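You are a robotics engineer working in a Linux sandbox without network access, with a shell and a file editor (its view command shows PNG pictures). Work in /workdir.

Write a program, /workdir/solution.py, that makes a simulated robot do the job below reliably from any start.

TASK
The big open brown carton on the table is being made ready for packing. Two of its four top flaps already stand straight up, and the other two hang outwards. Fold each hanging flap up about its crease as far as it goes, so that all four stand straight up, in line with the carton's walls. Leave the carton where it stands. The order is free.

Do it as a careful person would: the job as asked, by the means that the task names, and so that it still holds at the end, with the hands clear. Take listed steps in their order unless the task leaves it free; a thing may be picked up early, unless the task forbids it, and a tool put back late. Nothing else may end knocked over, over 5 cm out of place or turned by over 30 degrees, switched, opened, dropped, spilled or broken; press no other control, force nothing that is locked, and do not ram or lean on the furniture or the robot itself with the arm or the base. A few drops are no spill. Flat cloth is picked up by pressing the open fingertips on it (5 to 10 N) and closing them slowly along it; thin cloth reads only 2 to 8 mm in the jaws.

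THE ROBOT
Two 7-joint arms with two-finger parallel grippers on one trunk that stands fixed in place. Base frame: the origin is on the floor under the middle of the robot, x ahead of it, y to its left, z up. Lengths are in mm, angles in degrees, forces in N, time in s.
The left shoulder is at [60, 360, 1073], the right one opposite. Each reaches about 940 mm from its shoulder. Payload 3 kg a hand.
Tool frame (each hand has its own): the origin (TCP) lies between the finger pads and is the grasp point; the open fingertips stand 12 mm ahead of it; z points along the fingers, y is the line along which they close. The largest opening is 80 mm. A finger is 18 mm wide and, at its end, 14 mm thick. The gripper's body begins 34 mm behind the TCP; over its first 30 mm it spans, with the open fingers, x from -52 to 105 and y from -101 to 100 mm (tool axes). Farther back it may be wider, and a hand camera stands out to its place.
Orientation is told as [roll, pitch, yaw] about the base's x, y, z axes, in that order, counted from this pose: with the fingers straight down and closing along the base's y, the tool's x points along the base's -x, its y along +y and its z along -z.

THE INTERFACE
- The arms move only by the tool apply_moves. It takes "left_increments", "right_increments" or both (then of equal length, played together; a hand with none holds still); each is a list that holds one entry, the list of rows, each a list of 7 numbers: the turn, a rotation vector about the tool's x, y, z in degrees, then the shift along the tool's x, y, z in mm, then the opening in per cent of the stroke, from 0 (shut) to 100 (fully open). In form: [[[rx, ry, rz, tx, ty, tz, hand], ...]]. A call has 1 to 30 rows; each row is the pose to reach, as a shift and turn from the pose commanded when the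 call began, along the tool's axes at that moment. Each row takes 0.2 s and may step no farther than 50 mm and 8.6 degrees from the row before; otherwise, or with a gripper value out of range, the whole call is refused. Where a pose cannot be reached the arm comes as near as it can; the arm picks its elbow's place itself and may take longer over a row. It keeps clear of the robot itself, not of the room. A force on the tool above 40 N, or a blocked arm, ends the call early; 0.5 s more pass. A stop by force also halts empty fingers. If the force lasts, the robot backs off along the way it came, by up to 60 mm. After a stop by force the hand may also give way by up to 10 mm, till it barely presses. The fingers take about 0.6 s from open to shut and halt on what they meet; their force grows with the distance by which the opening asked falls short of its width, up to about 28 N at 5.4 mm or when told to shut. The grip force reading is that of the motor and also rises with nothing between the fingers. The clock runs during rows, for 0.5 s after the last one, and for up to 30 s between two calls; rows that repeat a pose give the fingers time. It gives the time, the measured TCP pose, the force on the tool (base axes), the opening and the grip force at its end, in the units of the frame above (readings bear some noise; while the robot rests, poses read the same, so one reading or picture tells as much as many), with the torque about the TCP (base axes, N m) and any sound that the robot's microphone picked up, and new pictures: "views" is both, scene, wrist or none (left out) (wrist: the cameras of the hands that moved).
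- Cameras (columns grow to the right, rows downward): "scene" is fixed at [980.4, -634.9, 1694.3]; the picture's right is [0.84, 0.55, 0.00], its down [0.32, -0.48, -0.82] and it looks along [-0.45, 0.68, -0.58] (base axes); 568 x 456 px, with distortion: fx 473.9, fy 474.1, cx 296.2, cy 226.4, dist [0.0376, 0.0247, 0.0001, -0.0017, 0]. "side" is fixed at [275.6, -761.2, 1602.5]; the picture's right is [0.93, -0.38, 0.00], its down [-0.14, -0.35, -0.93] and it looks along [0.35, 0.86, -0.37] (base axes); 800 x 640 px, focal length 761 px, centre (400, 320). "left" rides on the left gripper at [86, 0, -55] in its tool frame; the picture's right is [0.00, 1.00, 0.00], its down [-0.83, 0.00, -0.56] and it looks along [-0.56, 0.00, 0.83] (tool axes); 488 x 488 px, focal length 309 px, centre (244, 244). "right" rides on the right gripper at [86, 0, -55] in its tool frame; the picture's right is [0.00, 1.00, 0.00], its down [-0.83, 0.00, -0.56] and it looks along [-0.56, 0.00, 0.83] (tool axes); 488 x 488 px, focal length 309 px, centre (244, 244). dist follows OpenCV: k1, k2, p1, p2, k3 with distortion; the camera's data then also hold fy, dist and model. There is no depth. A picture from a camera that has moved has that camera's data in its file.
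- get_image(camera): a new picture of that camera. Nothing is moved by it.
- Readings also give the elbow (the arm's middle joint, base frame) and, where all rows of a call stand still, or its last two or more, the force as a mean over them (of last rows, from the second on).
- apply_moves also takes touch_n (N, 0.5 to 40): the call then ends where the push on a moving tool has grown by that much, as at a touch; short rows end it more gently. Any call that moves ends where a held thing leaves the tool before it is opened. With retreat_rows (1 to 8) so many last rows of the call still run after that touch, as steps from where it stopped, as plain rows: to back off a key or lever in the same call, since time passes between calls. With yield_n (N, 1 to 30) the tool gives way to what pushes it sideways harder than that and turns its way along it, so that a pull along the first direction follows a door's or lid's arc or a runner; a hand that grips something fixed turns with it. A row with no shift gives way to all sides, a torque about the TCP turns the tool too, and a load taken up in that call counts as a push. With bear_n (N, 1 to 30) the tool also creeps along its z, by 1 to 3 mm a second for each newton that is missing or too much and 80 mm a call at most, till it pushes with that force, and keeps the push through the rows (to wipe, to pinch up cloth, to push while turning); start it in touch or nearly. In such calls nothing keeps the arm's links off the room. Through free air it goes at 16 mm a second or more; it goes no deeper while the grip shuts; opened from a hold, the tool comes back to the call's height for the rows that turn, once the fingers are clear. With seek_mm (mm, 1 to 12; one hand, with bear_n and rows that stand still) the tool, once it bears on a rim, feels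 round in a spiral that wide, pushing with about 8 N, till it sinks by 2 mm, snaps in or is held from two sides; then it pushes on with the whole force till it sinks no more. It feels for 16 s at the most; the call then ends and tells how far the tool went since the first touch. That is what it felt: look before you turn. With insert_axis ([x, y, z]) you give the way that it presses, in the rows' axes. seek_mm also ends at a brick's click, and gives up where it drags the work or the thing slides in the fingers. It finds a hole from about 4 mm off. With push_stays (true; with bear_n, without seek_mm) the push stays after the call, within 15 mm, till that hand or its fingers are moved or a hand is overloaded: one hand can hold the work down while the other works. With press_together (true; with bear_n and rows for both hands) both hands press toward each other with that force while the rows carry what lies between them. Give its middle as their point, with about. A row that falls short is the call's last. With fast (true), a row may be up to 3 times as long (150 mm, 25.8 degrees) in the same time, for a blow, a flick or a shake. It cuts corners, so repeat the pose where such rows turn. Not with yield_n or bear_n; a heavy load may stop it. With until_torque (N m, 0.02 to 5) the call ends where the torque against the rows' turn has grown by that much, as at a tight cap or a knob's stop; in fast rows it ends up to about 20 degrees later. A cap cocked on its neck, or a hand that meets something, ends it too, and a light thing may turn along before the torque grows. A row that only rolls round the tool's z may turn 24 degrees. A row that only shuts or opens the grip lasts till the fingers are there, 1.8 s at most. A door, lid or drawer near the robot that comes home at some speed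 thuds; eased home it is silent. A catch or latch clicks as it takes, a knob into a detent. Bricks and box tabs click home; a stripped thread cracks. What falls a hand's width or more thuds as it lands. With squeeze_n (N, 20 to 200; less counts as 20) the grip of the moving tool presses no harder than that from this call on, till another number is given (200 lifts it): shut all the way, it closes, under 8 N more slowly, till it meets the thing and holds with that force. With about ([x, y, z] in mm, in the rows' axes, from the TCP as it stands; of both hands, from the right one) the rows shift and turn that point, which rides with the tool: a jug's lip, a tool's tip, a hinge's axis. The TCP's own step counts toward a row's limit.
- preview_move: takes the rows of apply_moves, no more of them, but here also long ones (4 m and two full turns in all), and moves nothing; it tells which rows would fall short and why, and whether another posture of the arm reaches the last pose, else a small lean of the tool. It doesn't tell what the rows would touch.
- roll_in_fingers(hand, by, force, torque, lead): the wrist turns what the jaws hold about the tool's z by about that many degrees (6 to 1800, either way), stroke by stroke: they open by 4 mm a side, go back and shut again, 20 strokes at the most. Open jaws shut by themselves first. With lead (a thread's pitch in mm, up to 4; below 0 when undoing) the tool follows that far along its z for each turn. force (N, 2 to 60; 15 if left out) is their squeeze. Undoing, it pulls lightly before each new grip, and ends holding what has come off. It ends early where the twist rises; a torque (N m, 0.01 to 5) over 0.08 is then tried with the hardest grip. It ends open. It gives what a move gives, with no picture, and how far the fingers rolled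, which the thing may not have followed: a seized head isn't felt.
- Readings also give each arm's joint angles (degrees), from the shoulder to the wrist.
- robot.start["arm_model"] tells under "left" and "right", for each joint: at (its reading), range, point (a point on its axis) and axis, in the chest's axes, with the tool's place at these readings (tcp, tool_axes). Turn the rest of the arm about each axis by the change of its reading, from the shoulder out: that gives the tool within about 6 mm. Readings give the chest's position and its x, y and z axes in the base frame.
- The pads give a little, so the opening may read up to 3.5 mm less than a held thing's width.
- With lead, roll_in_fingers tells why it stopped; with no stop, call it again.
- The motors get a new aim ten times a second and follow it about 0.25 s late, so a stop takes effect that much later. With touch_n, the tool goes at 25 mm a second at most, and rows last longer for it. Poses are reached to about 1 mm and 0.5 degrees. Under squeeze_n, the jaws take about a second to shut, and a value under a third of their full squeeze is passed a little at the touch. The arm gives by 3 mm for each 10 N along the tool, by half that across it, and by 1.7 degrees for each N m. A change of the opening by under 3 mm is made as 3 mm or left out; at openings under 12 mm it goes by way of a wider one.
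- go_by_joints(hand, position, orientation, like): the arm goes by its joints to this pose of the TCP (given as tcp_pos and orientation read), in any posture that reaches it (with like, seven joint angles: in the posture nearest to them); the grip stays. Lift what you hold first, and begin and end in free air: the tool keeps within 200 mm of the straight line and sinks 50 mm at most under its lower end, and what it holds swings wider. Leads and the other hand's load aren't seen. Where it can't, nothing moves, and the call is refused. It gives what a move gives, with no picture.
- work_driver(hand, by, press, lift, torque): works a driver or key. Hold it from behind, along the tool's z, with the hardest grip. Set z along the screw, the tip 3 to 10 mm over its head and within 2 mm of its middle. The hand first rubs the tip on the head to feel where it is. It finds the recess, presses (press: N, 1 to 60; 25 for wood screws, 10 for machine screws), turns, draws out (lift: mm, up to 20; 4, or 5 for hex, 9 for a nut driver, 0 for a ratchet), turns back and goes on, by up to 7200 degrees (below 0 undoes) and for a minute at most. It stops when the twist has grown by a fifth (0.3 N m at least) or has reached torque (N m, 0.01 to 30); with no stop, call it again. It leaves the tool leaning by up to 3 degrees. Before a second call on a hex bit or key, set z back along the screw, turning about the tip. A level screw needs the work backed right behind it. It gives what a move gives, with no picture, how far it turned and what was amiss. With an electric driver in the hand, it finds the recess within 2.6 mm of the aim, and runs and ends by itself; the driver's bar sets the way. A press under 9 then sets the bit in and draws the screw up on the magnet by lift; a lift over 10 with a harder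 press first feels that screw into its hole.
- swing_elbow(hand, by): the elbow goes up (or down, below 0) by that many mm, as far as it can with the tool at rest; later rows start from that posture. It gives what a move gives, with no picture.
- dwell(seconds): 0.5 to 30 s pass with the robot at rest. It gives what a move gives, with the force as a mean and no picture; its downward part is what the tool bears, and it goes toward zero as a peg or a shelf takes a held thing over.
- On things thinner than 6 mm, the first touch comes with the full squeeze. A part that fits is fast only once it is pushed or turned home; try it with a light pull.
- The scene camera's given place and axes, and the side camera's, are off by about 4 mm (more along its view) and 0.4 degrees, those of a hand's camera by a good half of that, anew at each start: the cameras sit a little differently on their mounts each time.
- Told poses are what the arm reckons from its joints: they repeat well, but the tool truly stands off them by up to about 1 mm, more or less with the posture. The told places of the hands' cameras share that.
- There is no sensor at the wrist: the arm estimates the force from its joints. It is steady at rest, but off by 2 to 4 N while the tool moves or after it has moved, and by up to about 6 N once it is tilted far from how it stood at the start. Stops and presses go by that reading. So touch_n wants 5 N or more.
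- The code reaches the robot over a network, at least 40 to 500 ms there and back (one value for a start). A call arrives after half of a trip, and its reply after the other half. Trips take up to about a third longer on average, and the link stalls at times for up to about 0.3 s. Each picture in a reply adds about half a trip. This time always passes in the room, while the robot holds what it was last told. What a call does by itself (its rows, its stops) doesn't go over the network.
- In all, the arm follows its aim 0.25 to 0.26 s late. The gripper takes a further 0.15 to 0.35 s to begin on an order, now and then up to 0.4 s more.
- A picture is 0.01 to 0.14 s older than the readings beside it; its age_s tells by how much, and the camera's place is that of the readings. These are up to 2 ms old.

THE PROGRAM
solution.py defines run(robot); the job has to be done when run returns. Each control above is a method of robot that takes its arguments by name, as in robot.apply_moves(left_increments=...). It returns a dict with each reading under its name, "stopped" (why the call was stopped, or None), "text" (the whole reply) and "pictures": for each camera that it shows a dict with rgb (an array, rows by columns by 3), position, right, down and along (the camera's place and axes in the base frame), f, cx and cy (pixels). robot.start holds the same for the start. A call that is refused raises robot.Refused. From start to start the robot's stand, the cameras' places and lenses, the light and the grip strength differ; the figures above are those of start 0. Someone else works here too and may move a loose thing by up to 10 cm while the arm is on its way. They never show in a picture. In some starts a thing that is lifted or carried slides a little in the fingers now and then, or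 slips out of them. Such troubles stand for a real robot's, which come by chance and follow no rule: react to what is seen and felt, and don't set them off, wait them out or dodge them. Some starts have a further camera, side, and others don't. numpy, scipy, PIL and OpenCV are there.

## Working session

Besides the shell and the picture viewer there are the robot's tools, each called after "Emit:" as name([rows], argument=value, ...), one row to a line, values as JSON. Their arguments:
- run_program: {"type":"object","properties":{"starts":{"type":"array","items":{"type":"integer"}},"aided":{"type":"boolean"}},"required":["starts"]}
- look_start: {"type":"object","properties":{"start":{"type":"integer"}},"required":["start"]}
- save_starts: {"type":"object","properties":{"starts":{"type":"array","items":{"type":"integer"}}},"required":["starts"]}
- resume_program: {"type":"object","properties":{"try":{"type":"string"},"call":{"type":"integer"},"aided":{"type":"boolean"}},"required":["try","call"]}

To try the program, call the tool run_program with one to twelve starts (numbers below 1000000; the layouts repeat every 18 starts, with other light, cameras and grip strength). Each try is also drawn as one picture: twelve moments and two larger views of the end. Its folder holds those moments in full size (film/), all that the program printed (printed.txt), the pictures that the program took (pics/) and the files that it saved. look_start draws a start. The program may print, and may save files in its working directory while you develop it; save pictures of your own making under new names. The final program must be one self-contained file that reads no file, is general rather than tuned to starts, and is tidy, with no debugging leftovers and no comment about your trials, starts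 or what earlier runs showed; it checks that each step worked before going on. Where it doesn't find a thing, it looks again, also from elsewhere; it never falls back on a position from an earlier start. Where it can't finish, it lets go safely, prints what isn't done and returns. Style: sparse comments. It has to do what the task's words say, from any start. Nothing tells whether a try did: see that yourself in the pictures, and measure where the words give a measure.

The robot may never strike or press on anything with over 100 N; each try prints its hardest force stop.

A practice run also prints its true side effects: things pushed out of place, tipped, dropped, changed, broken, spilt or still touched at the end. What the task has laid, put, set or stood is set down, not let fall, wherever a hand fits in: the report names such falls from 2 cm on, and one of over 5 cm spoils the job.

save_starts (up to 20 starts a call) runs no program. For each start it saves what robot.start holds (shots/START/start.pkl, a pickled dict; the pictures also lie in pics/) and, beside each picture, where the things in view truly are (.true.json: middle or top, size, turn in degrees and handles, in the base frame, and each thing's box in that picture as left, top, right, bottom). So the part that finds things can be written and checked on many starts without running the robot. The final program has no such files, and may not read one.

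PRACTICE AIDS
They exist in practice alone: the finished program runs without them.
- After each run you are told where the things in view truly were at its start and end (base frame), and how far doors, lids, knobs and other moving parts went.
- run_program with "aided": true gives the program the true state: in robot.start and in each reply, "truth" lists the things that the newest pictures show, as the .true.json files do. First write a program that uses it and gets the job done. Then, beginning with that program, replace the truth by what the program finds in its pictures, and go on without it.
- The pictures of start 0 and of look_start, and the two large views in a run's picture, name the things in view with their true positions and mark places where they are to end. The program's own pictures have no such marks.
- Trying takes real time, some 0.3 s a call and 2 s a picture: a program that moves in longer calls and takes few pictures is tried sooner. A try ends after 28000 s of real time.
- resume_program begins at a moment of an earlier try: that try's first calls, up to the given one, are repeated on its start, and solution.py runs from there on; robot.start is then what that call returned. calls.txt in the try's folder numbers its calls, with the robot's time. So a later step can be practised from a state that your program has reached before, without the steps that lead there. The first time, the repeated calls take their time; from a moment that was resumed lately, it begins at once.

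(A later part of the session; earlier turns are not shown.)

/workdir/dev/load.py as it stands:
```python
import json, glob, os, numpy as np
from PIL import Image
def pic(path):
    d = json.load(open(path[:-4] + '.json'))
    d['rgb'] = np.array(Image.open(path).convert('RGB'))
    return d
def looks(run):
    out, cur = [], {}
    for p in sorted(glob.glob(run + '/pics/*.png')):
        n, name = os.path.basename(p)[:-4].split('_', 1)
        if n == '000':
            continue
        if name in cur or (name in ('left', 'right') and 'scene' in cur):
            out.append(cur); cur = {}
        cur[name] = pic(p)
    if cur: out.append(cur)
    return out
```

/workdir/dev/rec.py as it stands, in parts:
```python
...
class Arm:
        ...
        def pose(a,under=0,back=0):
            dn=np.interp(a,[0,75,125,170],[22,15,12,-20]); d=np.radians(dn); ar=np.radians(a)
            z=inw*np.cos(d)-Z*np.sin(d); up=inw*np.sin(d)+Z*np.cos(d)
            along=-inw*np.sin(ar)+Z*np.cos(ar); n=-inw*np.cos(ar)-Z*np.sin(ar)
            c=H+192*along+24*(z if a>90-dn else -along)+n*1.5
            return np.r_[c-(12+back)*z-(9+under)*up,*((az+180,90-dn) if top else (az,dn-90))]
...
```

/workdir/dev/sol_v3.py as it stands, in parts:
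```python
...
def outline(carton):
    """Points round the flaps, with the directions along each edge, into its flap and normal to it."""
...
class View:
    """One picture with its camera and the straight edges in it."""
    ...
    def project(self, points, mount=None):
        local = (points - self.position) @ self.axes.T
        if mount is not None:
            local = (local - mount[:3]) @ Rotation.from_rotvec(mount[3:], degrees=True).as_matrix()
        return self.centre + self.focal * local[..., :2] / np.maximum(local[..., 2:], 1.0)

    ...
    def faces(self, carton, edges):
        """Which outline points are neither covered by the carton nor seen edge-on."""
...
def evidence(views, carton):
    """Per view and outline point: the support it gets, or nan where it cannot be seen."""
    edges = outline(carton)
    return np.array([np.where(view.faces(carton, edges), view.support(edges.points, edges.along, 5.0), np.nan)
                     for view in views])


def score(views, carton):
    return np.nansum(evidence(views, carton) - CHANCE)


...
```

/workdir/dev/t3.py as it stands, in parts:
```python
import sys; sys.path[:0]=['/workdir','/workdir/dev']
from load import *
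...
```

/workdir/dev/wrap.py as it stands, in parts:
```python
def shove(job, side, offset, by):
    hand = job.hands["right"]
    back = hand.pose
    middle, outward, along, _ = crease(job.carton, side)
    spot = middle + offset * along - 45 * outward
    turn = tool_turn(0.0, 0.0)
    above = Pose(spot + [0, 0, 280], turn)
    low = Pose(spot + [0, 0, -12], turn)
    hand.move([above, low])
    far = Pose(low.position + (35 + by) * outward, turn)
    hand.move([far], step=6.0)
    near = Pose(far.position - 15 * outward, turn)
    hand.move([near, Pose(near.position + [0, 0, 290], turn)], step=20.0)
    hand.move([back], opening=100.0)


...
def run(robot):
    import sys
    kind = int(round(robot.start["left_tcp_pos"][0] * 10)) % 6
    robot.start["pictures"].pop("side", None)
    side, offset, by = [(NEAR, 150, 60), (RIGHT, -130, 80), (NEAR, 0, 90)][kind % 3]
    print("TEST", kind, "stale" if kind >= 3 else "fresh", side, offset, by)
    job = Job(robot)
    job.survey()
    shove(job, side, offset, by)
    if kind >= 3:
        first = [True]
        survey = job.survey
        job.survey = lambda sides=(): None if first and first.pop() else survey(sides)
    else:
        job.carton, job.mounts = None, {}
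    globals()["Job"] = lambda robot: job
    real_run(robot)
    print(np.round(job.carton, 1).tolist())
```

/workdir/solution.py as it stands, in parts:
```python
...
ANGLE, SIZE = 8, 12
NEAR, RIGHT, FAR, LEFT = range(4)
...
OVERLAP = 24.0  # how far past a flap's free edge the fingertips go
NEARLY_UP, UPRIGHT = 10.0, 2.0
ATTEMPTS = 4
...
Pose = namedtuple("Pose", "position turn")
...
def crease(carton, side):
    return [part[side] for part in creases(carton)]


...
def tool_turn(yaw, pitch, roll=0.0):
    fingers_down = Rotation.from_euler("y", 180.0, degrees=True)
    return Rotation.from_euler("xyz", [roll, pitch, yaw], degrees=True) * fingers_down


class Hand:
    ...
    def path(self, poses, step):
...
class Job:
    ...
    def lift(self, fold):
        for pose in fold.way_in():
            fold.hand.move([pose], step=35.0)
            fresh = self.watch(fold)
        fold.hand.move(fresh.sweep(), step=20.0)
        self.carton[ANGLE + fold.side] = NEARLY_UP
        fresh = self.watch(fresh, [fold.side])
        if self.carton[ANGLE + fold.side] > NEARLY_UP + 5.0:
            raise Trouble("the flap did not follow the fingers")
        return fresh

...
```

Emit:
run_program(starts=[37,38,39,40,41,42,43,44,45,46])

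```text
start 37: the program crashed; ended at 12 s after 6 calls; force stops 0; side effects: none; picture: runs/010_start37/film.png
truly, at the start (base frame, mm): big carton right flap middle [513.0, 200.0, 1076.0], turned to 125.3 degrees (shut 0.0, open 172.0); big carton back flap middle [850.0, -117.0, 1076.0], turned to 125.3 degrees (shut 0.0, open 172.0)
truly, at the end (base frame, mm): big carton right flap middle [513.0, 200.0, 1076.0], turned to 125.3 degrees (shut 0.0, open 172.0); big carton back flap middle [850.0, -117.0, 1076.0], turned to 125.3 degrees (shut 0.0, open 172.0)
truly, parts that move: big carton right flap turns from 0 (shut) to 172 (open) degrees: 125.3 at the start, 125.3 to 125.3 on the way, 125.3 at the end; big carton back flap turns from 0 (shut) to 172 (open) degrees: 125.3 at the start, 125.3 to 125.3 on the way, 125.3 at the end
TEST 0 fresh 0 150 60
Traceback (most recent call last):
  File "solution.py", line 655, in run
    shove(job, side, offset, by)
    ~~~~~^^^^^^^^^^^^^^^^^^^^^^^
  File "solution.py", line 636, in shove
    hand.move([above, low])
    ~~~~~~~~~^^^^^^^^^^^^^^
  File "solution.py", line 443, in move
    raise Trouble(f"the {self.name} hand did not arrive ({reading['stopped'] or 'it fell short'})")
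<run_path>.Trouble: the right hand did not arrive (it fell short)

start 38: the program crashed; ended at 13 s after 6 calls; force stops 0; side effects: none; picture: runs/010_start38/film.png
truly, at the start (base frame, mm): big carton right flap middle [513.0, 150.0, 1076.0], turned to 125.3 degrees (shut 0.0, open 172.0); big carton back flap middle [850.0, -167.0, 1076.0], turned to 125.3 degrees (shut 0.0, open 172.0)
truly, at the end (base frame, mm): big carton right flap middle [513.0, 150.0, 1076.0], turned to 125.3 degrees (shut 0.0, open 172.0); big carton back flap middle [850.0, -167.0, 1076.0], turned to 125.3 degrees (shut 0.0, open 172.0)
truly, parts that move: big carton right flap turns from 0 (shut) to 172 (open) degrees: 125.3 at the start, 125.3 to 125.3 on the way, 125.3 at the end; big carton back flap turns from 0 (shut) to 172 (open) degrees: 125.3 at the start, 125.3 to 125.3 on the way, 125.3 at the end
TEST 5 stale 0 0 90
Traceback (most recent call last):
  File "solution.py", line 655, in run
    shove(job, side, offset, by)
    ~~~~~^^^^^^^^^^^^^^^^^^^^^^^
  File "solution.py", line 636, in shove
    hand.move([above, low])
    ~~~~~~~~~^^^^^^^^^^^^^^
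  File "solution.py", line 443, in move
    raise Trouble(f"the {self.name} hand did not arrive ({reading['stopped'] or 'it fell short'})")
<run_path>.Trouble: the right hand did not arrive (it fell short)

start 39: the program crashed; ended at 12 s after 6 calls; force stops 0; side effects: none; picture: runs/010_start39/film.png
truly, at the start (base frame, mm): big carton right flap middle [513.0, 100.0, 1076.0], turned to 125.3 degrees (shut 0.0, open 172.0); big carton back flap middle [850.0, -217.0, 1076.0], turned to 125.3 degrees (shut 0.0, open 172.0)
truly, at the end (base frame, mm): big carton right flap middle [513.0, 100.0, 1076.0], turned to 125.3 degrees (shut 0.0, open 172.0); big carton back flap middle [850.0, -217.0, 1076.0], turned to 125.3 degrees (shut 0.0, open 172.0)
truly, parts that move: big carton right flap turns from 0 (shut) to 172 (open) degrees: 125.3 at the start, 125.3 to 125.3 on the way, 125.3 at the end; big carton back flap turns from 0 (shut) to 172 (open) degrees: 125.3 at the start, 125.3 to 125.3 on the way, 125.3 at the end
TEST 1 fresh 1 -130 80
Traceback (most recent call last):
  File "solution.py", line 655, in run
    shove(job, side, offset, by)
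    ~~~~~^^^^^^^^^^^^^^^^^^^^^^^
  File "solution.py", line 636, in shove
    hand.move([above, low])
    ~~~~~~~~~^^^^^^^^^^^^^^
  File "solution.py", line 443, in move
    raise Trouble(f"the {self.name} hand did not arrive ({reading['stopped'] or 'it fell short'})")
<run_path>.Trouble: the right hand did not arrive (it fell short)

start 40: the program crashed; ended at 11 s after 6 calls; force stops 0; side effects: none; picture: runs/010_start40/film.png
truly, at the start (base frame, mm): big carton right flap middle [513.0, 200.0, 1076.0], turned to 125.3 degrees (shut 0.0, open 172.0); big carton back flap middle [850.0, -117.0, 1076.0], turned to 125.3 degrees (shut 0.0, open 172.0)
truly, at the end (base frame, mm): big carton right flap middle [513.0, 200.0, 1076.0], turned to 125.3 degrees (shut 0.0, open 172.0); big carton back flap middle [850.0, -117.0, 1076.0], turned to 125.3 degrees (shut 0.0, open 172.0)
truly, parts that move: big carton right flap turns from 0 (shut) to 172 (open) degrees: 125.3 at the start, 125.3 to 125.3 on the way, 125.3 at the end; big carton back flap turns from 0 (shut) to 172 (open) degrees: 125.3 at the start, 125.3 to 125.3 on the way, 125.3 at the end
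TEST 1 fresh 1 -130 80
Traceback (most recent call last):
  File "solution.py", line 655, in run
    shove(job, side, offset, by)
    ~~~~~^^^^^^^^^^^^^^^^^^^^^^^
  File "solution.py", line 636, in shove
    hand.move([above, low])
    ~~~~~~~~~^^^^^^^^^^^^^^
  File "solution.py", line 443, in move
    raise Trouble(f"the {self.name} hand did not arrive ({reading['stopped'] or 'it fell short'})")
<run_path>.Trouble: the right hand did not arrive (it fell short)

start 41: the program crashed; ended at 12 s after 6 calls; force stops 0; side effects: none; picture: runs/010_start41/film.png
truly, at the start (base frame, mm): big carton right flap middle [513.0, 150.0, 1076.0], turned to 125.3 degrees (shut 0.0, open 172.0); big carton back flap middle [850.0, -167.0, 1076.0], turned to 125.3 degrees (shut 0.0, open 172.0)
truly, at the end (base frame, mm): big carton right flap middle [513.0, 150.0, 1076.0], turned to 125.3 degrees (shut 0.0, open 172.0); big carton back flap middle [850.0, -167.0, 1076.0], turned to 125.3 degrees (shut 0.0, open 172.0)
truly, parts that move: big carton right flap turns from 0 (shut) to 172 (open) degrees: 125.3 at the start, 125.3 to 125.3 on the way, 125.3 at the end; big carton back flap turns from 0 (shut) to 172 (open) degrees: 125.3 at the start, 125.3 to 125.3 on the way, 125.3 at the end
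TEST 3 stale 0 150 60
Traceback (most recent call last):
  File "solution.py", line 655, in run
    shove(job, side, offset, by)
    ~~~~~^^^^^^^^^^^^^^^^^^^^^^^
  File "solution.py", line 636, in shove
    hand.move([above, low])
    ~~~~~~~~~^^^^^^^^^^^^^^
  File "solution.py", line 443, in move
    raise Trouble(f"the {self.name} hand did not arrive ({reading['stopped'] or 'it fell short'})")
<run_path>.Trouble: the right hand did not arrive (it fell short)

start 42: the program crashed; ended at 12 s after 6 calls; force stops 0; side effects: none; picture: runs/010_start42/film.png
truly, at the start (base frame, mm): big carton right flap middle [513.0, 100.0, 1076.0], turned to 125.3 degrees (shut 0.0, open 172.0); big carton back flap middle [850.0, -217.0, 1076.0], turned to 125.3 degrees (shut 0.0, open 172.0)
truly, at the end (base frame, mm): big carton right flap middle [513.0, 100.0, 1076.0], turned to 125.3 degrees (shut 0.0, open 172.0); big carton back flap middle [850.0, -217.0, 1076.0], turned to 125.3 degrees (shut 0.0, open 172.0)
truly, parts that move: big carton right flap turns from 0 (shut) to 172 (open) degrees: 125.3 at the start, 125.3 to 125.3 on the way, 125.3 at the end; big carton back flap turns from 0 (shut) to 172 (open) degrees: 125.3 at the start, 125.3 to 125.3 on the way, 125.3 at the end
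TEST 1 fresh 1 -130 80
Traceback (most recent call last):
  File "solution.py", line 655, in run
    shove(job, side, offset, by)
    ~~~~~^^^^^^^^^^^^^^^^^^^^^^^
  File "solution.py", line 636, in shove
    hand.move([above, low])
    ~~~~~~~~~^^^^^^^^^^^^^^
  File "solution.py", line 443, in move
    raise Trouble(f"the {self.name} hand did not arrive ({reading['stopped'] or 'it fell short'})")
<run_path>.Trouble: the right hand did not arrive (it fell short)

start 43: the program crashed; ended at 12 s after 6 calls; force stops 0; side effects: none; picture: runs/010_start43/film.png
truly, at the start (base frame, mm): big carton right flap middle [513.0, 200.0, 1076.0], turned to 125.3 degrees (shut 0.0, open 172.0); big carton back flap middle [850.0, -117.0, 1076.0], turned to 125.3 degrees (shut 0.0, open 172.0); big carton front flap middle [850.0, 436.0, 1228.0], turned to -0.0 degrees (shut 0.0, open 172.0)
truly, at the end (base frame, mm): big carton right flap middle [513.0, 200.0, 1076.0], turned to 125.3 degrees (shut 0.0, open 172.0); big carton back flap middle [850.0, -117.0, 1076.0], turned to 125.3 degrees (shut 0.0, open 172.0)
truly, parts that move: big carton right flap turns from 0 (shut) to 172 (open) degrees: 125.3 at the start, 125.3 to 125.3 on the way, 125.3 at the end; big carton back flap turns from 0 (shut) to 172 (open) degrees: 125.3 at the start, 125.3 to 125.3 on the way, 125.3 at the end; big carton front flap turns from 0 (shut) to 172 (open) degrees: -0 at the start, -0 to -0 on the way, -0 at the end
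TEST 4 stale 1 -130 80
Traceback (most recent call last):
  File "solution.py", line 655, in run
    shove(job, side, offset, by)
    ~~~~~^^^^^^^^^^^^^^^^^^^^^^^
  File "solution.py", line 636, in shove
    hand.move([above, low])
    ~~~~~~~~~^^^^^^^^^^^^^^
  File "solution.py", line 443, in move
    raise Trouble(f"the {self.name} hand did not arrive ({reading['stopped'] or 'it fell short'})")
<run_path>.Trouble: the right hand did not arrive (it fell short)

start 44: the program crashed; ended at 12 s after 6 calls; force stops 0; side effects: none; picture: runs/010_start44/film.png
truly, at the start (base frame, mm): big carton right flap middle [513.0, 150.0, 1076.0], turned to 125.3 degrees (shut 0.0, open 172.0); big carton back flap middle [850.0, -167.0, 1076.0], turned to 125.3 degrees (shut 0.0, open 172.0)
truly, at the end (base frame, mm): big carton right flap middle [513.0, 150.0, 1076.0], turned to 125.3 degrees (shut 0.0, open 172.0); big carton back flap middle [850.0, -167.0, 1076.0], turned to 125.3 degrees (shut 0.0, open 172.0)
truly, parts that move: big carton right flap turns from 0 (shut) to 172 (open) degrees: 125.3 at the start, 125.3 to 125.3 on the way, 125.3 at the end; big carton back flap turns from 0 (shut) to 172 (open) degrees: 125.3 at the start, 125.3 to 125.3 on the way, 125.3 at the end
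TEST 1 fresh 1 -130 80
Traceback (most recent call last):
  File "solution.py", line 655, in run
    shove(job, side, offset, by)
    ~~~~~^^^^^^^^^^^^^^^^^^^^^^^
  File "solution.py", line 636, in shove
    hand.move([above, low])
    ~~~~~~~~~^^^^^^^^^^^^^^
  File "solution.py", line 443, in move
    raise Trouble(f"the {self.name} hand did not arrive ({reading['stopped'] or 'it fell short'})")
<run_path>.Trouble: the right hand did not arrive (it fell short)

start 45: the program crashed; ended at 11 s after 6 calls; force stops 0; side effects: none; picture: runs/010_start45/film.png
truly, at the start (base frame, mm): big carton right flap middle [513.0, 100.0, 1076.0], turned to 125.3 degrees (shut 0.0, open 172.0); big carton back flap middle [850.0, -217.0, 1076.0], turned to 125.3 degrees (shut 0.0, open 172.0)
truly, at the end (base frame, mm): big carton right flap middle [513.0, 100.0, 1076.0], turned to 125.3 degrees (shut 0.0, open 172.0); big carton back flap middle [850.0, -217.0, 1076.0], turned to 125.3 degrees (shut 0.0, open 172.0)
truly, parts that move: big carton right flap turns from 0 (shut) to 172 (open) degrees: 125.3 at the start, 125.3 to 125.3 on the way, 125.3 at the end; big carton back flap turns from 0 (shut) to 172 (open) degrees: 125.3 at the start, 125.3 to 125.3 on the way, 125.3 at the end
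TEST 3 stale 0 150 60
Traceback (most recent call last):
  File "solution.py", line 655, in run
    shove(job, side, offset, by)
    ~~~~~^^^^^^^^^^^^^^^^^^^^^^^
  File "solution.py", line 636, in shove
    hand.move([above, low])
    ~~~~~~~~~^^^^^^^^^^^^^^
  File "solution.py", line 443, in move
    raise Trouble(f"the {self.name} hand did not arrive ({reading['stopped'] or 'it fell short'})")
<run_path>.Trouble: the right hand did not arrive (it fell short)

start 46: the program crashed; ended at 13 s after 6 calls; force stops 0; side effects: none; picture: runs/010_start46/film.png
truly, at the start (base frame, mm): big carton right flap middle [513.0, 200.0, 1076.0], turned to 125.3 degrees (shut 0.0, open 172.0); big carton back flap middle [850.0, -117.0, 1076.0], turned to 125.3 degrees (shut 0.0, open 172.0)
truly, at the end (base frame, mm): big carton right flap middle [513.0, 200.0, 1076.0], turned to 125.3 degrees (shut 0.0, open 172.0); big carton back flap middle [850.0, -117.0, 1076.0], turned to 125.3 degrees (shut 0.0, open 172.0)
truly, parts that move: big carton right flap turns from 0 (shut) to 172 (open) degrees: 125.3 at the start, 125.3 to 125.3 on the way, 125.3 at the end; big carton back flap turns from 0 (shut) to 172 (open) degrees: 125.3 at the start, 125.3 to 125.3 on the way, 125.3 at the end
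TEST 1 fresh 1 -130 80
Traceback (most recent call last):
  File "solution.py", line 655, in run
    shove(job, side, offset, by)
    ~~~~~^^^^^^^^^^^^^^^^^^^^^^^
  File "solution.py", line 636, in shove
    hand.move([above, low])
    ~~~~~~~~~^^^^^^^^^^^^^^
  File "solution.py", line 443, in move
    raise Trouble(f"the {self.name} hand did not arrive ({reading['stopped'] or 'it fell short'})")
<run_path>.Trouble: the right hand did not arrive (it fell short)
```

```bash
cd /workdir && python - <<'EOF'
s=open('dev/wrap.py').read()
s=s.replace("turn = tool_turn(0.0, 0.0)","turn = tool_turn(25.0, -20.0)")
s=s.replace("above = Pose(spot + [0, 0, 280], turn)","above = Pose(spot + [0, 0, 90], turn)")
s=s.replace("near.position + [0, 0, 290]","near.position + [0, 0, 100]")
s=s.replace("spot + [0, 0, -12]","spot + [0, 0, -2]")
s=s.replace("[(NEAR, 150, 60), (RIGHT, -130, 80), (NEAR, 0, 90)]","[(NEAR, 150, 60), (RIGHT, -130, 70), (NEAR, 40, 80)]")
s=s.replace("    shove(job, side, offset, by)\n","    try:\n        shove(job, side, offset, by)\n    except Trouble as t:\n        print('shove', t, job.hands['right'].pose.position)\n        return\n")
open('dev/wrap.py','w').write(s)
import sys; sys.path[:0]=['/workdir/dev']
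import sol_v3 as S, numpy as np
for y in (100,200):
    c=np.array([850,y,0,1131,257,237,192,12.5,125,125,0,0.])
    for side,offset,by in [(0,150,60),(1,-130,70),(0,40,80)]:
        m,o,a,_=S.crease(c,side); spot=m+offset*a-45*o
        for z,turn in ((280,S.tool_turn(0,0)),(90,S.tool_turn(25,-20))):
            print(y,side,spot,z,round(np.linalg.norm(spot+[0,0,z]-turn.apply([0,0,207])-[60,-360,1073])))
EOF
cat dev/sol_v3.py dev/wrap.py > solution.py
```

```text
100 0 [ 638.  -50. 1131.] 280 853
100 0 [ 638.  -50. 1131.] 90 678
100 1 [ 720.  -92. 1131.] 280 897
100 1 [ 720.  -92. 1131.] 90 727
100 0 [ 638.   60. 1131.] 280 899
100 0 [ 638.   60. 1131.] 90 730
200 0 [ 638.   50. 1131.] 280 894
200 0 [ 638.   50. 1131.] 90 725
200 1 [ 720.    8. 1131.] 280 932
200 1 [ 720.    8. 1131.] 90 766
200 0 [ 638.  160. 1131.] 280 949
200 0 [ 638.  160. 1131.] 90 788
```

Emit:
run_program(starts=[37,39,43])

```text
start 37: the program ran to its end; ended at 133 s after 73 calls; force stops 0; side effects: big carton was pushed out of place; picture: runs/011_start37/film.png
truly, at the start (base frame, mm): big carton right flap middle [513.0, 200.0, 1076.0], turned to 125.3 degrees (shut 0.0, open 172.0); big carton back flap middle [850.0, -117.0, 1076.0], turned to 125.3 degrees (shut 0.0, open 172.0)
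truly, at the end (base frame, mm): big carton right flap middle [537.0, 199.0, 1228.0], turned to -0.0 degrees (shut 0.0, open 172.0); big carton back flap middle [765.0, -64.0, 1228.0], turned to -0.0 degrees (shut 0.0, open 172.0)
truly, parts that move: big carton right flap turns from 0 (shut) to 172 (open) degrees: 125.3 at the start, -0 to 126 on the way, -0 at the end; big carton back flap turns from 0 (shut) to 172 (open) degrees: 125.3 at the start, -0 to 125.4 on the way, -0 at the end; big carton front flap turns from 0 (shut) to 172 (open) degrees: -0 at the start, -0 to -0 on the way, -0 at the end; big carton left flap turns from 0 (shut) to 172 (open) degrees: -0 at the start, -0 to -0 on the way, -0 at the end
TEST 0 fresh 0 150 60
All four flaps stand upright.
[789.2, 172.1, -6.2, 1132.8, 256.2, 236.6, 191.5, 12.0, -1.0, 0.1, 0.9, -1.0]

start 39: the program ran to its end; ended at 181 s after 110 calls; force stops 0; side effects: big carton was pushed out of place; picture: runs/011_start39/film.png
truly, at the start (base frame, mm): big carton right flap middle [513.0, 100.0, 1076.0], turned to 125.3 degrees (shut 0.0, open 172.0); big carton back flap middle [850.0, -217.0, 1076.0], turned to 125.3 degrees (shut 0.0, open 172.0)
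truly, at the end (base frame, mm): big carton right flap middle [569.0, -1.0, 1228.0], turned to -0.0 degrees (shut 0.0, open 172.0); big carton back flap middle [855.0, -217.0, 1227.0], turned to 9.5 degrees (shut 0.0, open 172.0)
truly, parts that move: big carton right flap turns from 0 (shut) to 172 (open) degrees: 125.3 at the start, -0 to 125.6 on the way, -0 at the end; big carton back flap turns from 0 (shut) to 172 (open) degrees: 125.3 at the start, 9.4 to 125.4 on the way, 9.5 at the end; big carton left flap turns from 0 (shut) to 172 (open) degrees: -0 at the start, -0 to -0 on the way, -0 at the end; big carton front flap turns from 0 (shut) to 172 (open) degrees: -0 at the start, -0 to -0 on the way, -0 at the end
TEST 1 fresh 1 -130 70
right flap: the flap did not follow the fingers
right flap: the flap did not follow the fingers
right flap: the flap did not follow the fingers
right flap: the flap did not follow the fingers
Not done: not seen upright: right flap
[818.9, 36.1, 7.7, 1132.4, 256.2, 238.3, 191.2, 13.5, -0.5, 9.5, 0.5, -1.0]

start 43: the program ran to its end; ended at 124 s after 78 calls; force stops 0; side effects: big carton was pushed out of place; picture: runs/011_start43/film.png
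truly, at the start (base frame, mm): big carton right flap middle [513.0, 200.0, 1076.0], turned to 125.3 degrees (shut 0.0, open 172.0); big carton back flap middle [850.0, -117.0, 1076.0], turned to 125.3 degrees (shut 0.0, open 172.0); big carton front flap middle [850.0, 436.0, 1228.0], turned to -0.0 degrees (shut 0.0, open 172.0)
truly, at the end (base frame, mm): big carton right flap middle [568.0, 100.0, 1228.0], turned to -0.0 degrees (shut 0.0, open 172.0); big carton back flap middle [851.0, -103.0, 1228.0], turned to -0.0 degrees (shut 0.0, open 172.0)
truly, parts that move: big carton right flap turns from 0 (shut) to 172 (open) degrees: 125.3 at the start, -0 to 126 on the way, -0 at the end; big carton back flap turns from 0 (shut) to 172 (open) degrees: 125.3 at the start, -0 to 125.4 on the way, -0 at the end; big carton front flap turns from 0 (shut) to 172 (open) degrees: -0 at the start, -0 to -0 on the way, -0 at the end; big carton left flap turns from 0 (shut) to 172 (open) degrees: -0 at the start, -0 to -0 on the way, -0 at the end
TEST 4 stale 1 -130 70
right flap: the carton has moved
All four flaps stand upright.
[821.7, 131.2, 7.1, 1131.7, 256.5, 237.2, 191.2, 12.8, -0.8, 0.1, 0.7, -0.6]
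```

```bash
cd /workdir && grep -E "LOOK|PLAN" runs/011_start39/dbg.txt | cut -c1-250 | head -14; python - <<'EOF'
import sys; sys.path[:0]=['/workdir/dev']
from load import *
import sol_v3 as S, cv2
L=looks('/workdir/runs/011_start39')
print([list(l) for l in L][:7])
views=[S.View(n,p) for n,p in L[4].items()]
c=np.array([818.9, 36.1, 7.7, 1132.4, 256.2, 238.3, 191.2, 13.5, 125.5, 9.5, 0.5, -1.0])
for a in range(0,90,4):
    o=c.copy(); o[S.ANGLE+1]=a
    e=S.evidence(views,o); f=S.outline(o).side==1
    print(a, round(S.score(views,o),1), np.round(np.nansum(e[:,f]-S.CHANCE,1),1), np.isfinite(e[:,f]).sum(1))
ims=[]
for v in views:
    im=L[4][v.name]['rgb'].copy(); im=cv2.resize(im,None,fx=1.4,fy=1.4)
    e=S.outline(c); px=v.project(e.points); ok=v.faces(c,e)
    for p in px[ok]: cv2.circle(im,tuple(int(round((q+.5)*1.4)) for q in p),1,(0,255,0),-1)
    ims.append(cv2.copyMakeBorder(im,0,700-im.shape[0],0,0,0))
Image.fromarray(np.hstack(ims)).save('dev/v.png')
EOF
```

```text
['LOOK', ['left', 'right', 'scene'], [], [846.9, 103.2, 0.3, 1133.0, 257.1, 238.5, 191.5, 13.2, 125.5, 125.9, 0.8, -1.7], [0.78, 0.76, 0.88], 0.77, [(144, 0.82), (78, 0.85), (79, 0.77), (63, 0.72)]]
['LOOK', ['left', 'right', 'scene'], [], [816.6, 34.0, 7.8, 1132.4, 256.1, 238.6, 191.0, 13.8, 125.2, 126.4, 0.9, -0.5], [0.78, 0.79, 0.89], 0.78, [(137, 0.85), (76, 0.86), (77, 0.77), (121, 0.77)]]
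['PLAN', 1, 'right', -207, [643.0, -230.0, 1132.0], 207]
['LOOK', ['left', 'scene'], [], [815.9, 34.0, 7.7, 1132.4, 256.1, 238.6, 191.0, 13.8, 125.1, 126.4, 0.9, -0.4], [0.8, 0.86], 0.8, [(89, 0.81), (28, 0.92), (39, 0.83), (82, 0.82)]]
['LOOK', ['left', 'scene'], [], [816.0, 33.9, 7.7, 1132.4, 256.1, 238.6, 191.1, 13.8, 125.1, 126.4, 0.9, -0.4], [0.77, 0.84], 0.77, [(89, 0.78), (28, 0.94), (39, 0.83), (82, 0.78)]]
['LOOK', ['left', 'scene'], [1], [816.1, 34.5, 7.7, 1132.4, 256.1, 238.6, 191.1, 13.8, 125.2, 16.8, 0.9, -0.6], [0.76, 0.71], 0.76, [(89, 0.73), (42, 0.6), (39, 0.82), (82, 0.79)]]
['LOOK', ['left', 'right', 'scene'], [1], [815.9, 35.0, 7.7, 1132.4, 256.1, 238.5, 191.1, 13.8, 125.3, 9.8, 0.8, -0.6], [0.79, 0.7, 0.77], 0.74, [(137, 0.71), (62, 0.85), (67, 0.76), (119, 0.73)]]
['PLAN', 1, 'right', -181, [668.0, -226.0, 1132.0], 367]
['LOOK', ['left', 'scene'], [], [816.0, 34.9, 7.7, 1132.4, 256.1, 238.5, 191.1, 13.7, 125.2, 9.6, 0.8, -0.6], [0.77, 0.76], 0.77, [(89, 0.74), (29, 0.75), (39, 0.81), (82, 0.79)]]
['LOOK', ['left', 'scene'], [], [816.0, 34.8, 7.7, 1132.4, 256.1, 238.5, 191.1, 13.7, 125.3, 9.5, 0.8, -0.6], [0.79, 0.78], 0.79, [(89, 0.75), (29, 0.82), (39, 0.84), (82, 0.79)]]
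['LOOK', ['left', 'scene'], [1], [816.1, 34.5, 7.7, 1132.4, 256.1, 238.5, 191.1, 13.7, 125.2, 15.8, 0.8, -0.6], [0.75, 0.84], 0.75, [(89, 0.81), (36, 0.7), (39, 0.8), (82, 0.78)]]
['LOOK', ['left', 'right', 'scene'], [1], [816.0, 35.0, 7.8, 1132.4, 256.1, 238.5, 191.1, 13.7, 125.3, 9.4, 0.8, -0.6], [0.76, 0.74, 0.77], 0.75, [(136, 0.77), (62, 0.83), (67, 0.75), (119, 0.7)]]
['PLAN', 1, 'right', -207, [643.0, -229.0, 1132.0], 390]
['LOOK', ['left', 'scene'], [], [816.0, 34.9, 7.7, 1132.4, 256.2, 238.5, 191.2, 13.7, 125.3, 9.3, 0.8, -0.6], [0.8, 0.76], 0.8, [(88, 0.72), (29, 0.8), (39, 0.82), (82, 0.84)]]
[['left', 'right', 'scene'], ['left', 'right', 'scene'], ['left', 'scene'], ['left', 'scene'], ['left', 'scene'], ['left', 'right', 'scene'], ['left', 'scene']]
0 99.0 [5.3 2.1] [33 33]
4 101.2 [7.2 1.1] [31 12]
8 105.0 [11.7  0. ] [31  0]
12 105.1 [12.8  0. ] [29  0]
16 105.2 [10.4  2.5] [29  9]
20 111.6 [ 8.7 10.5] [28 32]
24 104.2 [6.6 5.2] [28 31]
28 102.1 [6.9 2.8] [28 31]
32 102.9 [7.6 2.9] [27 31]
36 104.2 [7.9 3.9] [26 30]
40 105.4 [8.3 4.7] [25 30]
44 105.3 [8.2 4.8] [26 30]
48 102.5 [5.8 4.3] [26 29]
52 102.3 [5.6 4.4] [26 29]
56 103.2 [5.3 5.6] [27 29]
60 103.7 [5.1 6.2] [28 29]
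64 102.1 [4.7 5. ] [29 28]
68 100.9 [4.  4.6] [31 28]
72 101.2 [3.6 5.2] [32 28]
76 101.3 [3.3 5.7] [33 28]
80 99.2 [3.1 3.7] [34 28]
84 98.7 [2.7 3.6] [35 28]
88 98.6 [2.4 3.9] [36 27]
```

View /workdir/dev/v.png

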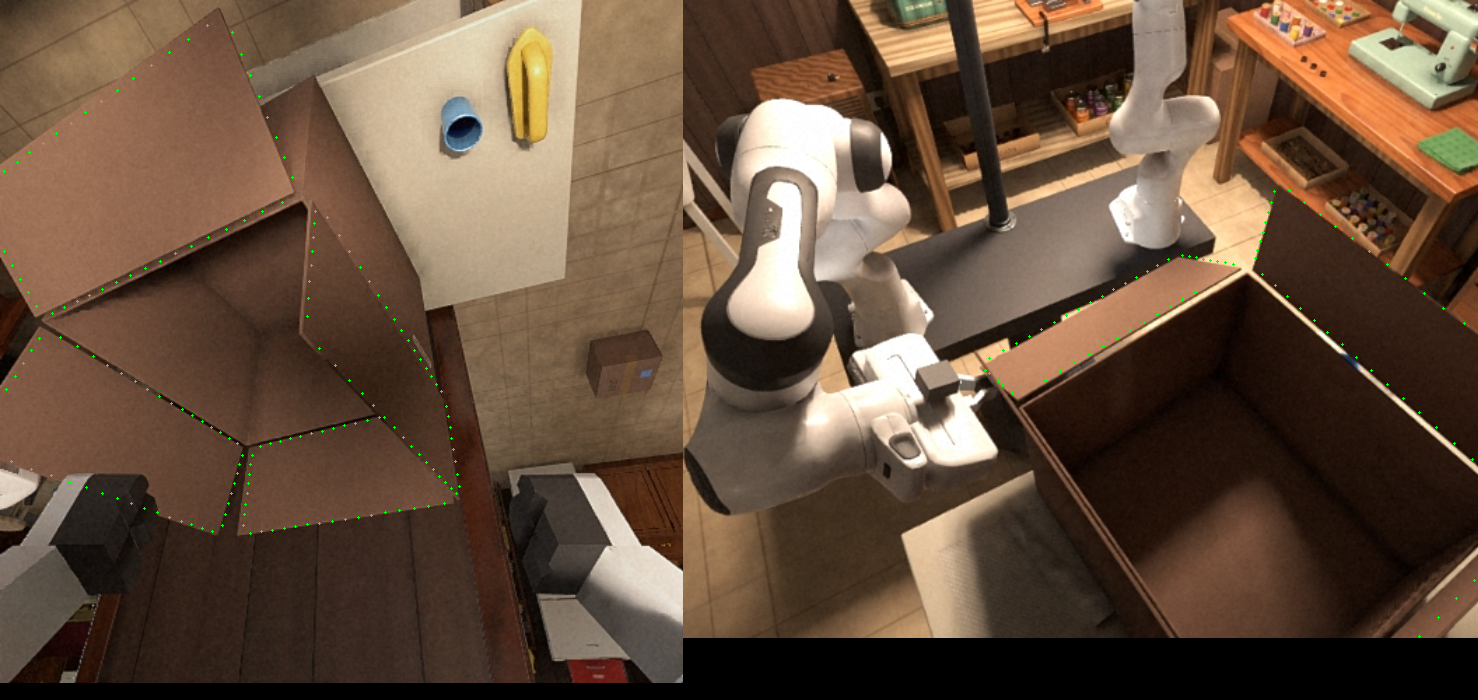

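```bash
cd /workdir && python - <<'EOF'
s=open('dev/sol_v3.py').read()
s=s.replace("if self.carton[ANGLE + fold.side] > NEARLY_UP + 5.0:","if self.carton[ANGLE + fold.side] > LEFT_BEHIND:")
s=s.replace("NEARLY_UP, UPRIGHT = 10.0, 2.0","UPRIGHT, NEARLY_UP, LEFT_BEHIND = 2.0, 10.0, 60.0")
open('dev/sol_v4.py','w').write(s)
EOF
cat dev/sol_v4.py dev/wrap.py > solution.py
```

```text
(no output)
```

Emit:
run_program(starts=[38,39,40,41,42,44,45,46])

```text
start 38: the program ran to its end; ended at 145 s after 76 calls; force stops 0; side effects: big carton was pushed out of place; picture: runs/012_start38/film.png
truly, at the start (base frame, mm): big carton right flap middle [513.0, 150.0, 1076.0], turned to 125.3 degrees (shut 0.0, open 172.0); big carton back flap middle [850.0, -167.0, 1076.0], turned to 125.3 degrees (shut 0.0, open 172.0)
truly, at the end (base frame, mm): big carton right flap middle [505.0, 149.0, 1228.0], turned to -0.0 degrees (shut 0.0, open 172.0); big carton back flap middle [752.0, -96.0, 1228.0], turned to -0.0 degrees (shut 0.0, open 172.0)
truly, parts that move: big carton right flap turns from 0 (shut) to 172 (open) degrees: 125.3 at the start, -0 to 125.9 on the way, -0 at the end; big carton back flap turns from 0 (shut) to 172 (open) degrees: 125.3 at the start, 0 to 125.5 on the way, -0 at the end; big carton front flap turns from 0 (shut) to 172 (open) degrees: -0 at the start, -0 to -0 on the way, -0 at the end; big carton left flap turns from 0 (shut) to 172 (open) degrees: -0 at the start, -0 to -0 on the way, -0 at the end
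TEST 5 stale 0 40 80
right flap: the carton has moved
All four flaps stand upright.
[760.1, 139.2, -2.1, 1132.2, 255.1, 236.5, 190.7, 12.7, -0.1, -0.5, 0.6, -0.8]

start 39: the program ran to its end; ended at 135 s after 74 calls; force stops 0; side effects: big carton was pushed out of place; picture: runs/012_start39/film.png
truly, at the start (base frame, mm): big carton right flap middle [513.0, 100.0, 1076.0], turned to 125.3 degrees (shut 0.0, open 172.0); big carton back flap middle [850.0, -217.0, 1076.0], turned to 125.3 degrees (shut 0.0, open 172.0)
truly, at the end (base frame, mm): big carton right flap middle [567.0, 0.0, 1228.0], turned to -0.0 degrees (shut 0.0, open 172.0); big carton back flap middle [852.0, -200.0, 1228.0], turned to -0.0 degrees (shut 0.0, open 172.0)
truly, parts that move: big carton right flap turns from 0 (shut) to 172 (open) degrees: 125.3 at the start, -0 to 126.1 on the way, -0 at the end; big carton back flap turns from 0 (shut) to 172 (open) degrees: 125.3 at the start, 0 to 125.4 on the way, -0 at the end; big carton left flap turns from 0 (shut) to 172 (open) degrees: -0 at the start, -0 to -0 on the way, -0 at the end; big carton front flap turns from 0 (shut) to 172 (open) degrees: -0 at the start, -0 to -0 on the way, -0 at the end
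TEST 1 fresh 1 -130 70
All four flaps stand upright.
[818.0, 37.6, 7.7, 1132.3, 256.3, 238.5, 190.9, 13.8, -0.5, -0.2, 0.6, -1.2]

start 40: the program ran to its end; ended at 120 s after 74 calls; force stops 0; side effects: big carton was pushed out of place; picture: runs/012_start40/film.png
truly, at the start (base frame, mm): big carton right flap middle [513.0, 200.0, 1076.0], turned to 125.3 degrees (shut 0.0, open 172.0); big carton back flap middle [850.0, -117.0, 1076.0], turned to 125.3 degrees (shut 0.0, open 172.0)
truly, at the end (base frame, mm): big carton right flap middle [568.0, 100.0, 1228.0], turned to -0.0 degrees (shut 0.0, open 172.0); big carton back flap middle [852.0, -102.0, 1228.0], turned to -0.0 degrees (shut 0.0, open 172.0)
truly, parts that move: big carton right flap turns from 0 (shut) to 172 (open) degrees: 125.3 at the start, -0 to 126 on the way, -0 at the end; big carton back flap turns from 0 (shut) to 172 (open) degrees: 125.3 at the start, -0 to 125.4 on the way, -0 at the end; big carton left flap turns from 0 (shut) to 172 (open) degrees: -0 at the start, -0 to -0 on the way, -0 at the end; big carton front flap turns from 0 (shut) to 172 (open) degrees: -0 at the start, -0 to -0 on the way, -0 at the end
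TEST 1 fresh 1 -130 70
All four flaps stand upright.
[819.4, 131.1, 7.0, 1132.7, 255.6, 236.6, 190.2, 12.5, -0.7, -0.1, 1.3, -0.5]

start 41: the program ran to its end; ended at 130 s after 75 calls; force stops 0; side effects: big carton was pushed out of place; picture: runs/012_start41/film.png
truly, at the start (base frame, mm): big carton right flap middle [513.0, 150.0, 1076.0], turned to 125.3 degrees (shut 0.0, open 172.0); big carton back flap middle [850.0, -167.0, 1076.0], turned to 125.3 degrees (shut 0.0, open 172.0)
truly, at the end (base frame, mm): big carton right flap middle [538.0, 149.0, 1228.0], turned to -0.0 degrees (shut 0.0, open 172.0); big carton back flap middle [764.0, -115.0, 1228.0], turned to -0.0 degrees (shut 0.0, open 172.0)
truly, parts that move: big carton right flap turns from 0 (shut) to 172 (open) degrees: 125.3 at the start, -0 to 126 on the way, -0 at the end; big carton back flap turns from 0 (shut) to 172 (open) degrees: 125.3 at the start, 0 to 125.4 on the way, -0 at the end; big carton front flap turns from 0 (shut) to 172 (open) degrees: -0 at the start, -0 to -0 on the way, -0 at the end; big carton left flap turns from 0 (shut) to 172 (open) degrees: -0 at the start, -0 to -0 on the way, -0 at the end
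TEST 3 stale 0 150 60
right flap: the carton has moved
All four flaps stand upright.
[787.8, 123.8, -6.7, 1134.2, 254.8, 236.3, 190.5, 12.6, -0.9, 0.4, 0.8, -1.1]

start 42: the program ran to its end; ended at 125 s after 74 calls; force stops 0; side effects: big carton was pushed out of place; picture: runs/012_start42/film.png
truly, at the start (base frame, mm): big carton right flap middle [513.0, 100.0, 1076.0], turned to 125.3 degrees (shut 0.0, open 172.0); big carton back flap middle [850.0, -217.0, 1076.0], turned to 125.3 degrees (shut 0.0, open 172.0)
truly, at the end (base frame, mm): big carton right flap middle [565.0, -6.0, 1228.0], turned to -0.0 degrees (shut 0.0, open 172.0); big carton back flap middle [852.0, -204.0, 1228.0], turned to -0.0 degrees (shut 0.0, open 172.0)
truly, parts that move: big carton right flap turns from 0 (shut) to 172 (open) degrees: 125.3 at the start, -0 to 126.2 on the way, -0 at the end; big carton back flap turns from 0 (shut) to 172 (open) degrees: 125.3 at the start, 0 to 125.4 on the way, -0 at the end; big carton left flap turns from 0 (shut) to 172 (open) degrees: -0 at the start, -0 to -0 on the way, -0 at the end; big carton front flap turns from 0 (shut) to 172 (open) degrees: -0 at the start, -0 to -0 on the way, -0 at the end
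TEST 1 fresh 1 -130 70
All four flaps stand upright.
[818.3, 27.8, 8.1, 1129.7, 257.4, 238.2, 191.3, 12.9, -0.8, -0.0, 1.4, -0.7]

start 44: the program ran to its end; ended at 125 s after 72 calls; force stops 0; side effects: big carton was pushed out of place; picture: runs/012_start44/film.png
truly, at the start (base frame, mm): big carton right flap middle [513.0, 150.0, 1076.0], turned to 125.3 degrees (shut 0.0, open 172.0); big carton back flap middle [850.0, -167.0, 1076.0], turned to 125.3 degrees (shut 0.0, open 172.0)
truly, at the end (base frame, mm): big carton right flap middle [567.0, 50.0, 1228.0], turned to -0.0 degrees (shut 0.0, open 172.0); big carton back flap middle [851.0, -152.0, 1228.0], turned to -0.0 degrees (shut 0.0, open 172.0)
truly, parts that move: big carton right flap turns from 0 (shut) to 172 (open) degrees: 125.3 at the start, -0 to 126 on the way, -0 at the end; big carton back flap turns from 0 (shut) to 172 (open) degrees: 125.3 at the start, -0 to 125.5 on the way, -0 at the end; big carton left flap turns from 0 (shut) to 172 (open) degrees: -0 at the start, -0 to -0 on the way, -0 at the end; big carton front flap turns from 0 (shut) to 172 (open) degrees: -0 at the start, -0 to -0 on the way, -0 at the end
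TEST 1 fresh 1 -130 70
All four flaps stand upright.
[819.7, 87.9, 7.4, 1129.6, 257.8, 238.4, 191.5, 13.0, -0.4, 0.0, 1.4, -0.6]

start 45: the program ran to its end; ended at 128 s after 78 calls; force stops 0; side effects: big carton was pushed out of place; picture: runs/012_start45/film.png
truly, at the start (base frame, mm): big carton right flap middle [513.0, 100.0, 1076.0], turned to 125.3 degrees (shut 0.0, open 172.0); big carton back flap middle [850.0, -217.0, 1076.0], turned to 125.3 degrees (shut 0.0, open 172.0)
truly, at the end (base frame, mm): big carton right flap middle [537.0, 102.0, 1228.0], turned to -0.0 degrees (shut 0.0, open 172.0); big carton back flap middle [763.0, -163.0, 1228.0], turned to -0.0 degrees (shut 0.0, open 172.0)
truly, parts that move: big carton right flap turns from 0 (shut) to 172 (open) degrees: 125.3 at the start, -0 to 126 on the way, -0 at the end; big carton back flap turns from 0 (shut) to 172 (open) degrees: 125.3 at the start, -0 to 125.4 on the way, -0 at the end; big carton front flap turns from 0 (shut) to 172 (open) degrees: -0 at the start, -0 to -0 on the way, -0 at the end; big carton left flap turns from 0 (shut) to 172 (open) degrees: -0 at the start, -0 to -0 on the way, -0 at the end
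TEST 3 stale 0 150 60
right flap: the carton has moved
All four flaps stand upright.
[789.2, 72.6, -6.8, 1130.6, 255.9, 236.9, 191.7, 12.4, -0.8, 0.2, 0.3, -1.1]

start 46: the program ran to its end; ended at 137 s after 70 calls; force stops 0; side effects: big carton was pushed out of place; picture: runs/012_start46/film.png
truly, at the start (base frame, mm): big carton right flap middle [513.0, 200.0, 1076.0], turned to 125.3 degrees (shut 0.0, open 172.0); big carton back flap middle [850.0, -117.0, 1076.0], turned to 125.3 degrees (shut 0.0, open 172.0)
truly, at the end (base frame, mm): big carton right flap middle [567.0, 100.0, 1228.0], turned to -0.0 degrees (shut 0.0, open 172.0); big carton back flap middle [851.0, -103.0, 1228.0], turned to -0.0 degrees (shut 0.0, open 172.0)
truly, parts that move: big carton right flap turns from 0 (shut) to 172 (open) degrees: 125.3 at the start, -0 to 126 on the way, -0 at the end; big carton back flap turns from 0 (shut) to 172 (open) degrees: 125.3 at the start, -0 to 125.4 on the way, -0 at the end; big carton left flap turns from 0 (shut) to 172 (open) degrees: -0 at the start, -0 to -0 on the way, -0 at the end; big carton front flap turns from 0 (shut) to 172 (open) degrees: -0 at the start, -0 to -0 on the way, -0 at the end
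TEST 1 fresh 1 -130 70
All four flaps stand upright.
[823.9, 134.4, 7.2, 1130.4, 258.0, 237.5, 191.5, 12.7, -0.6, 0.2, 1.3, -0.6]
```

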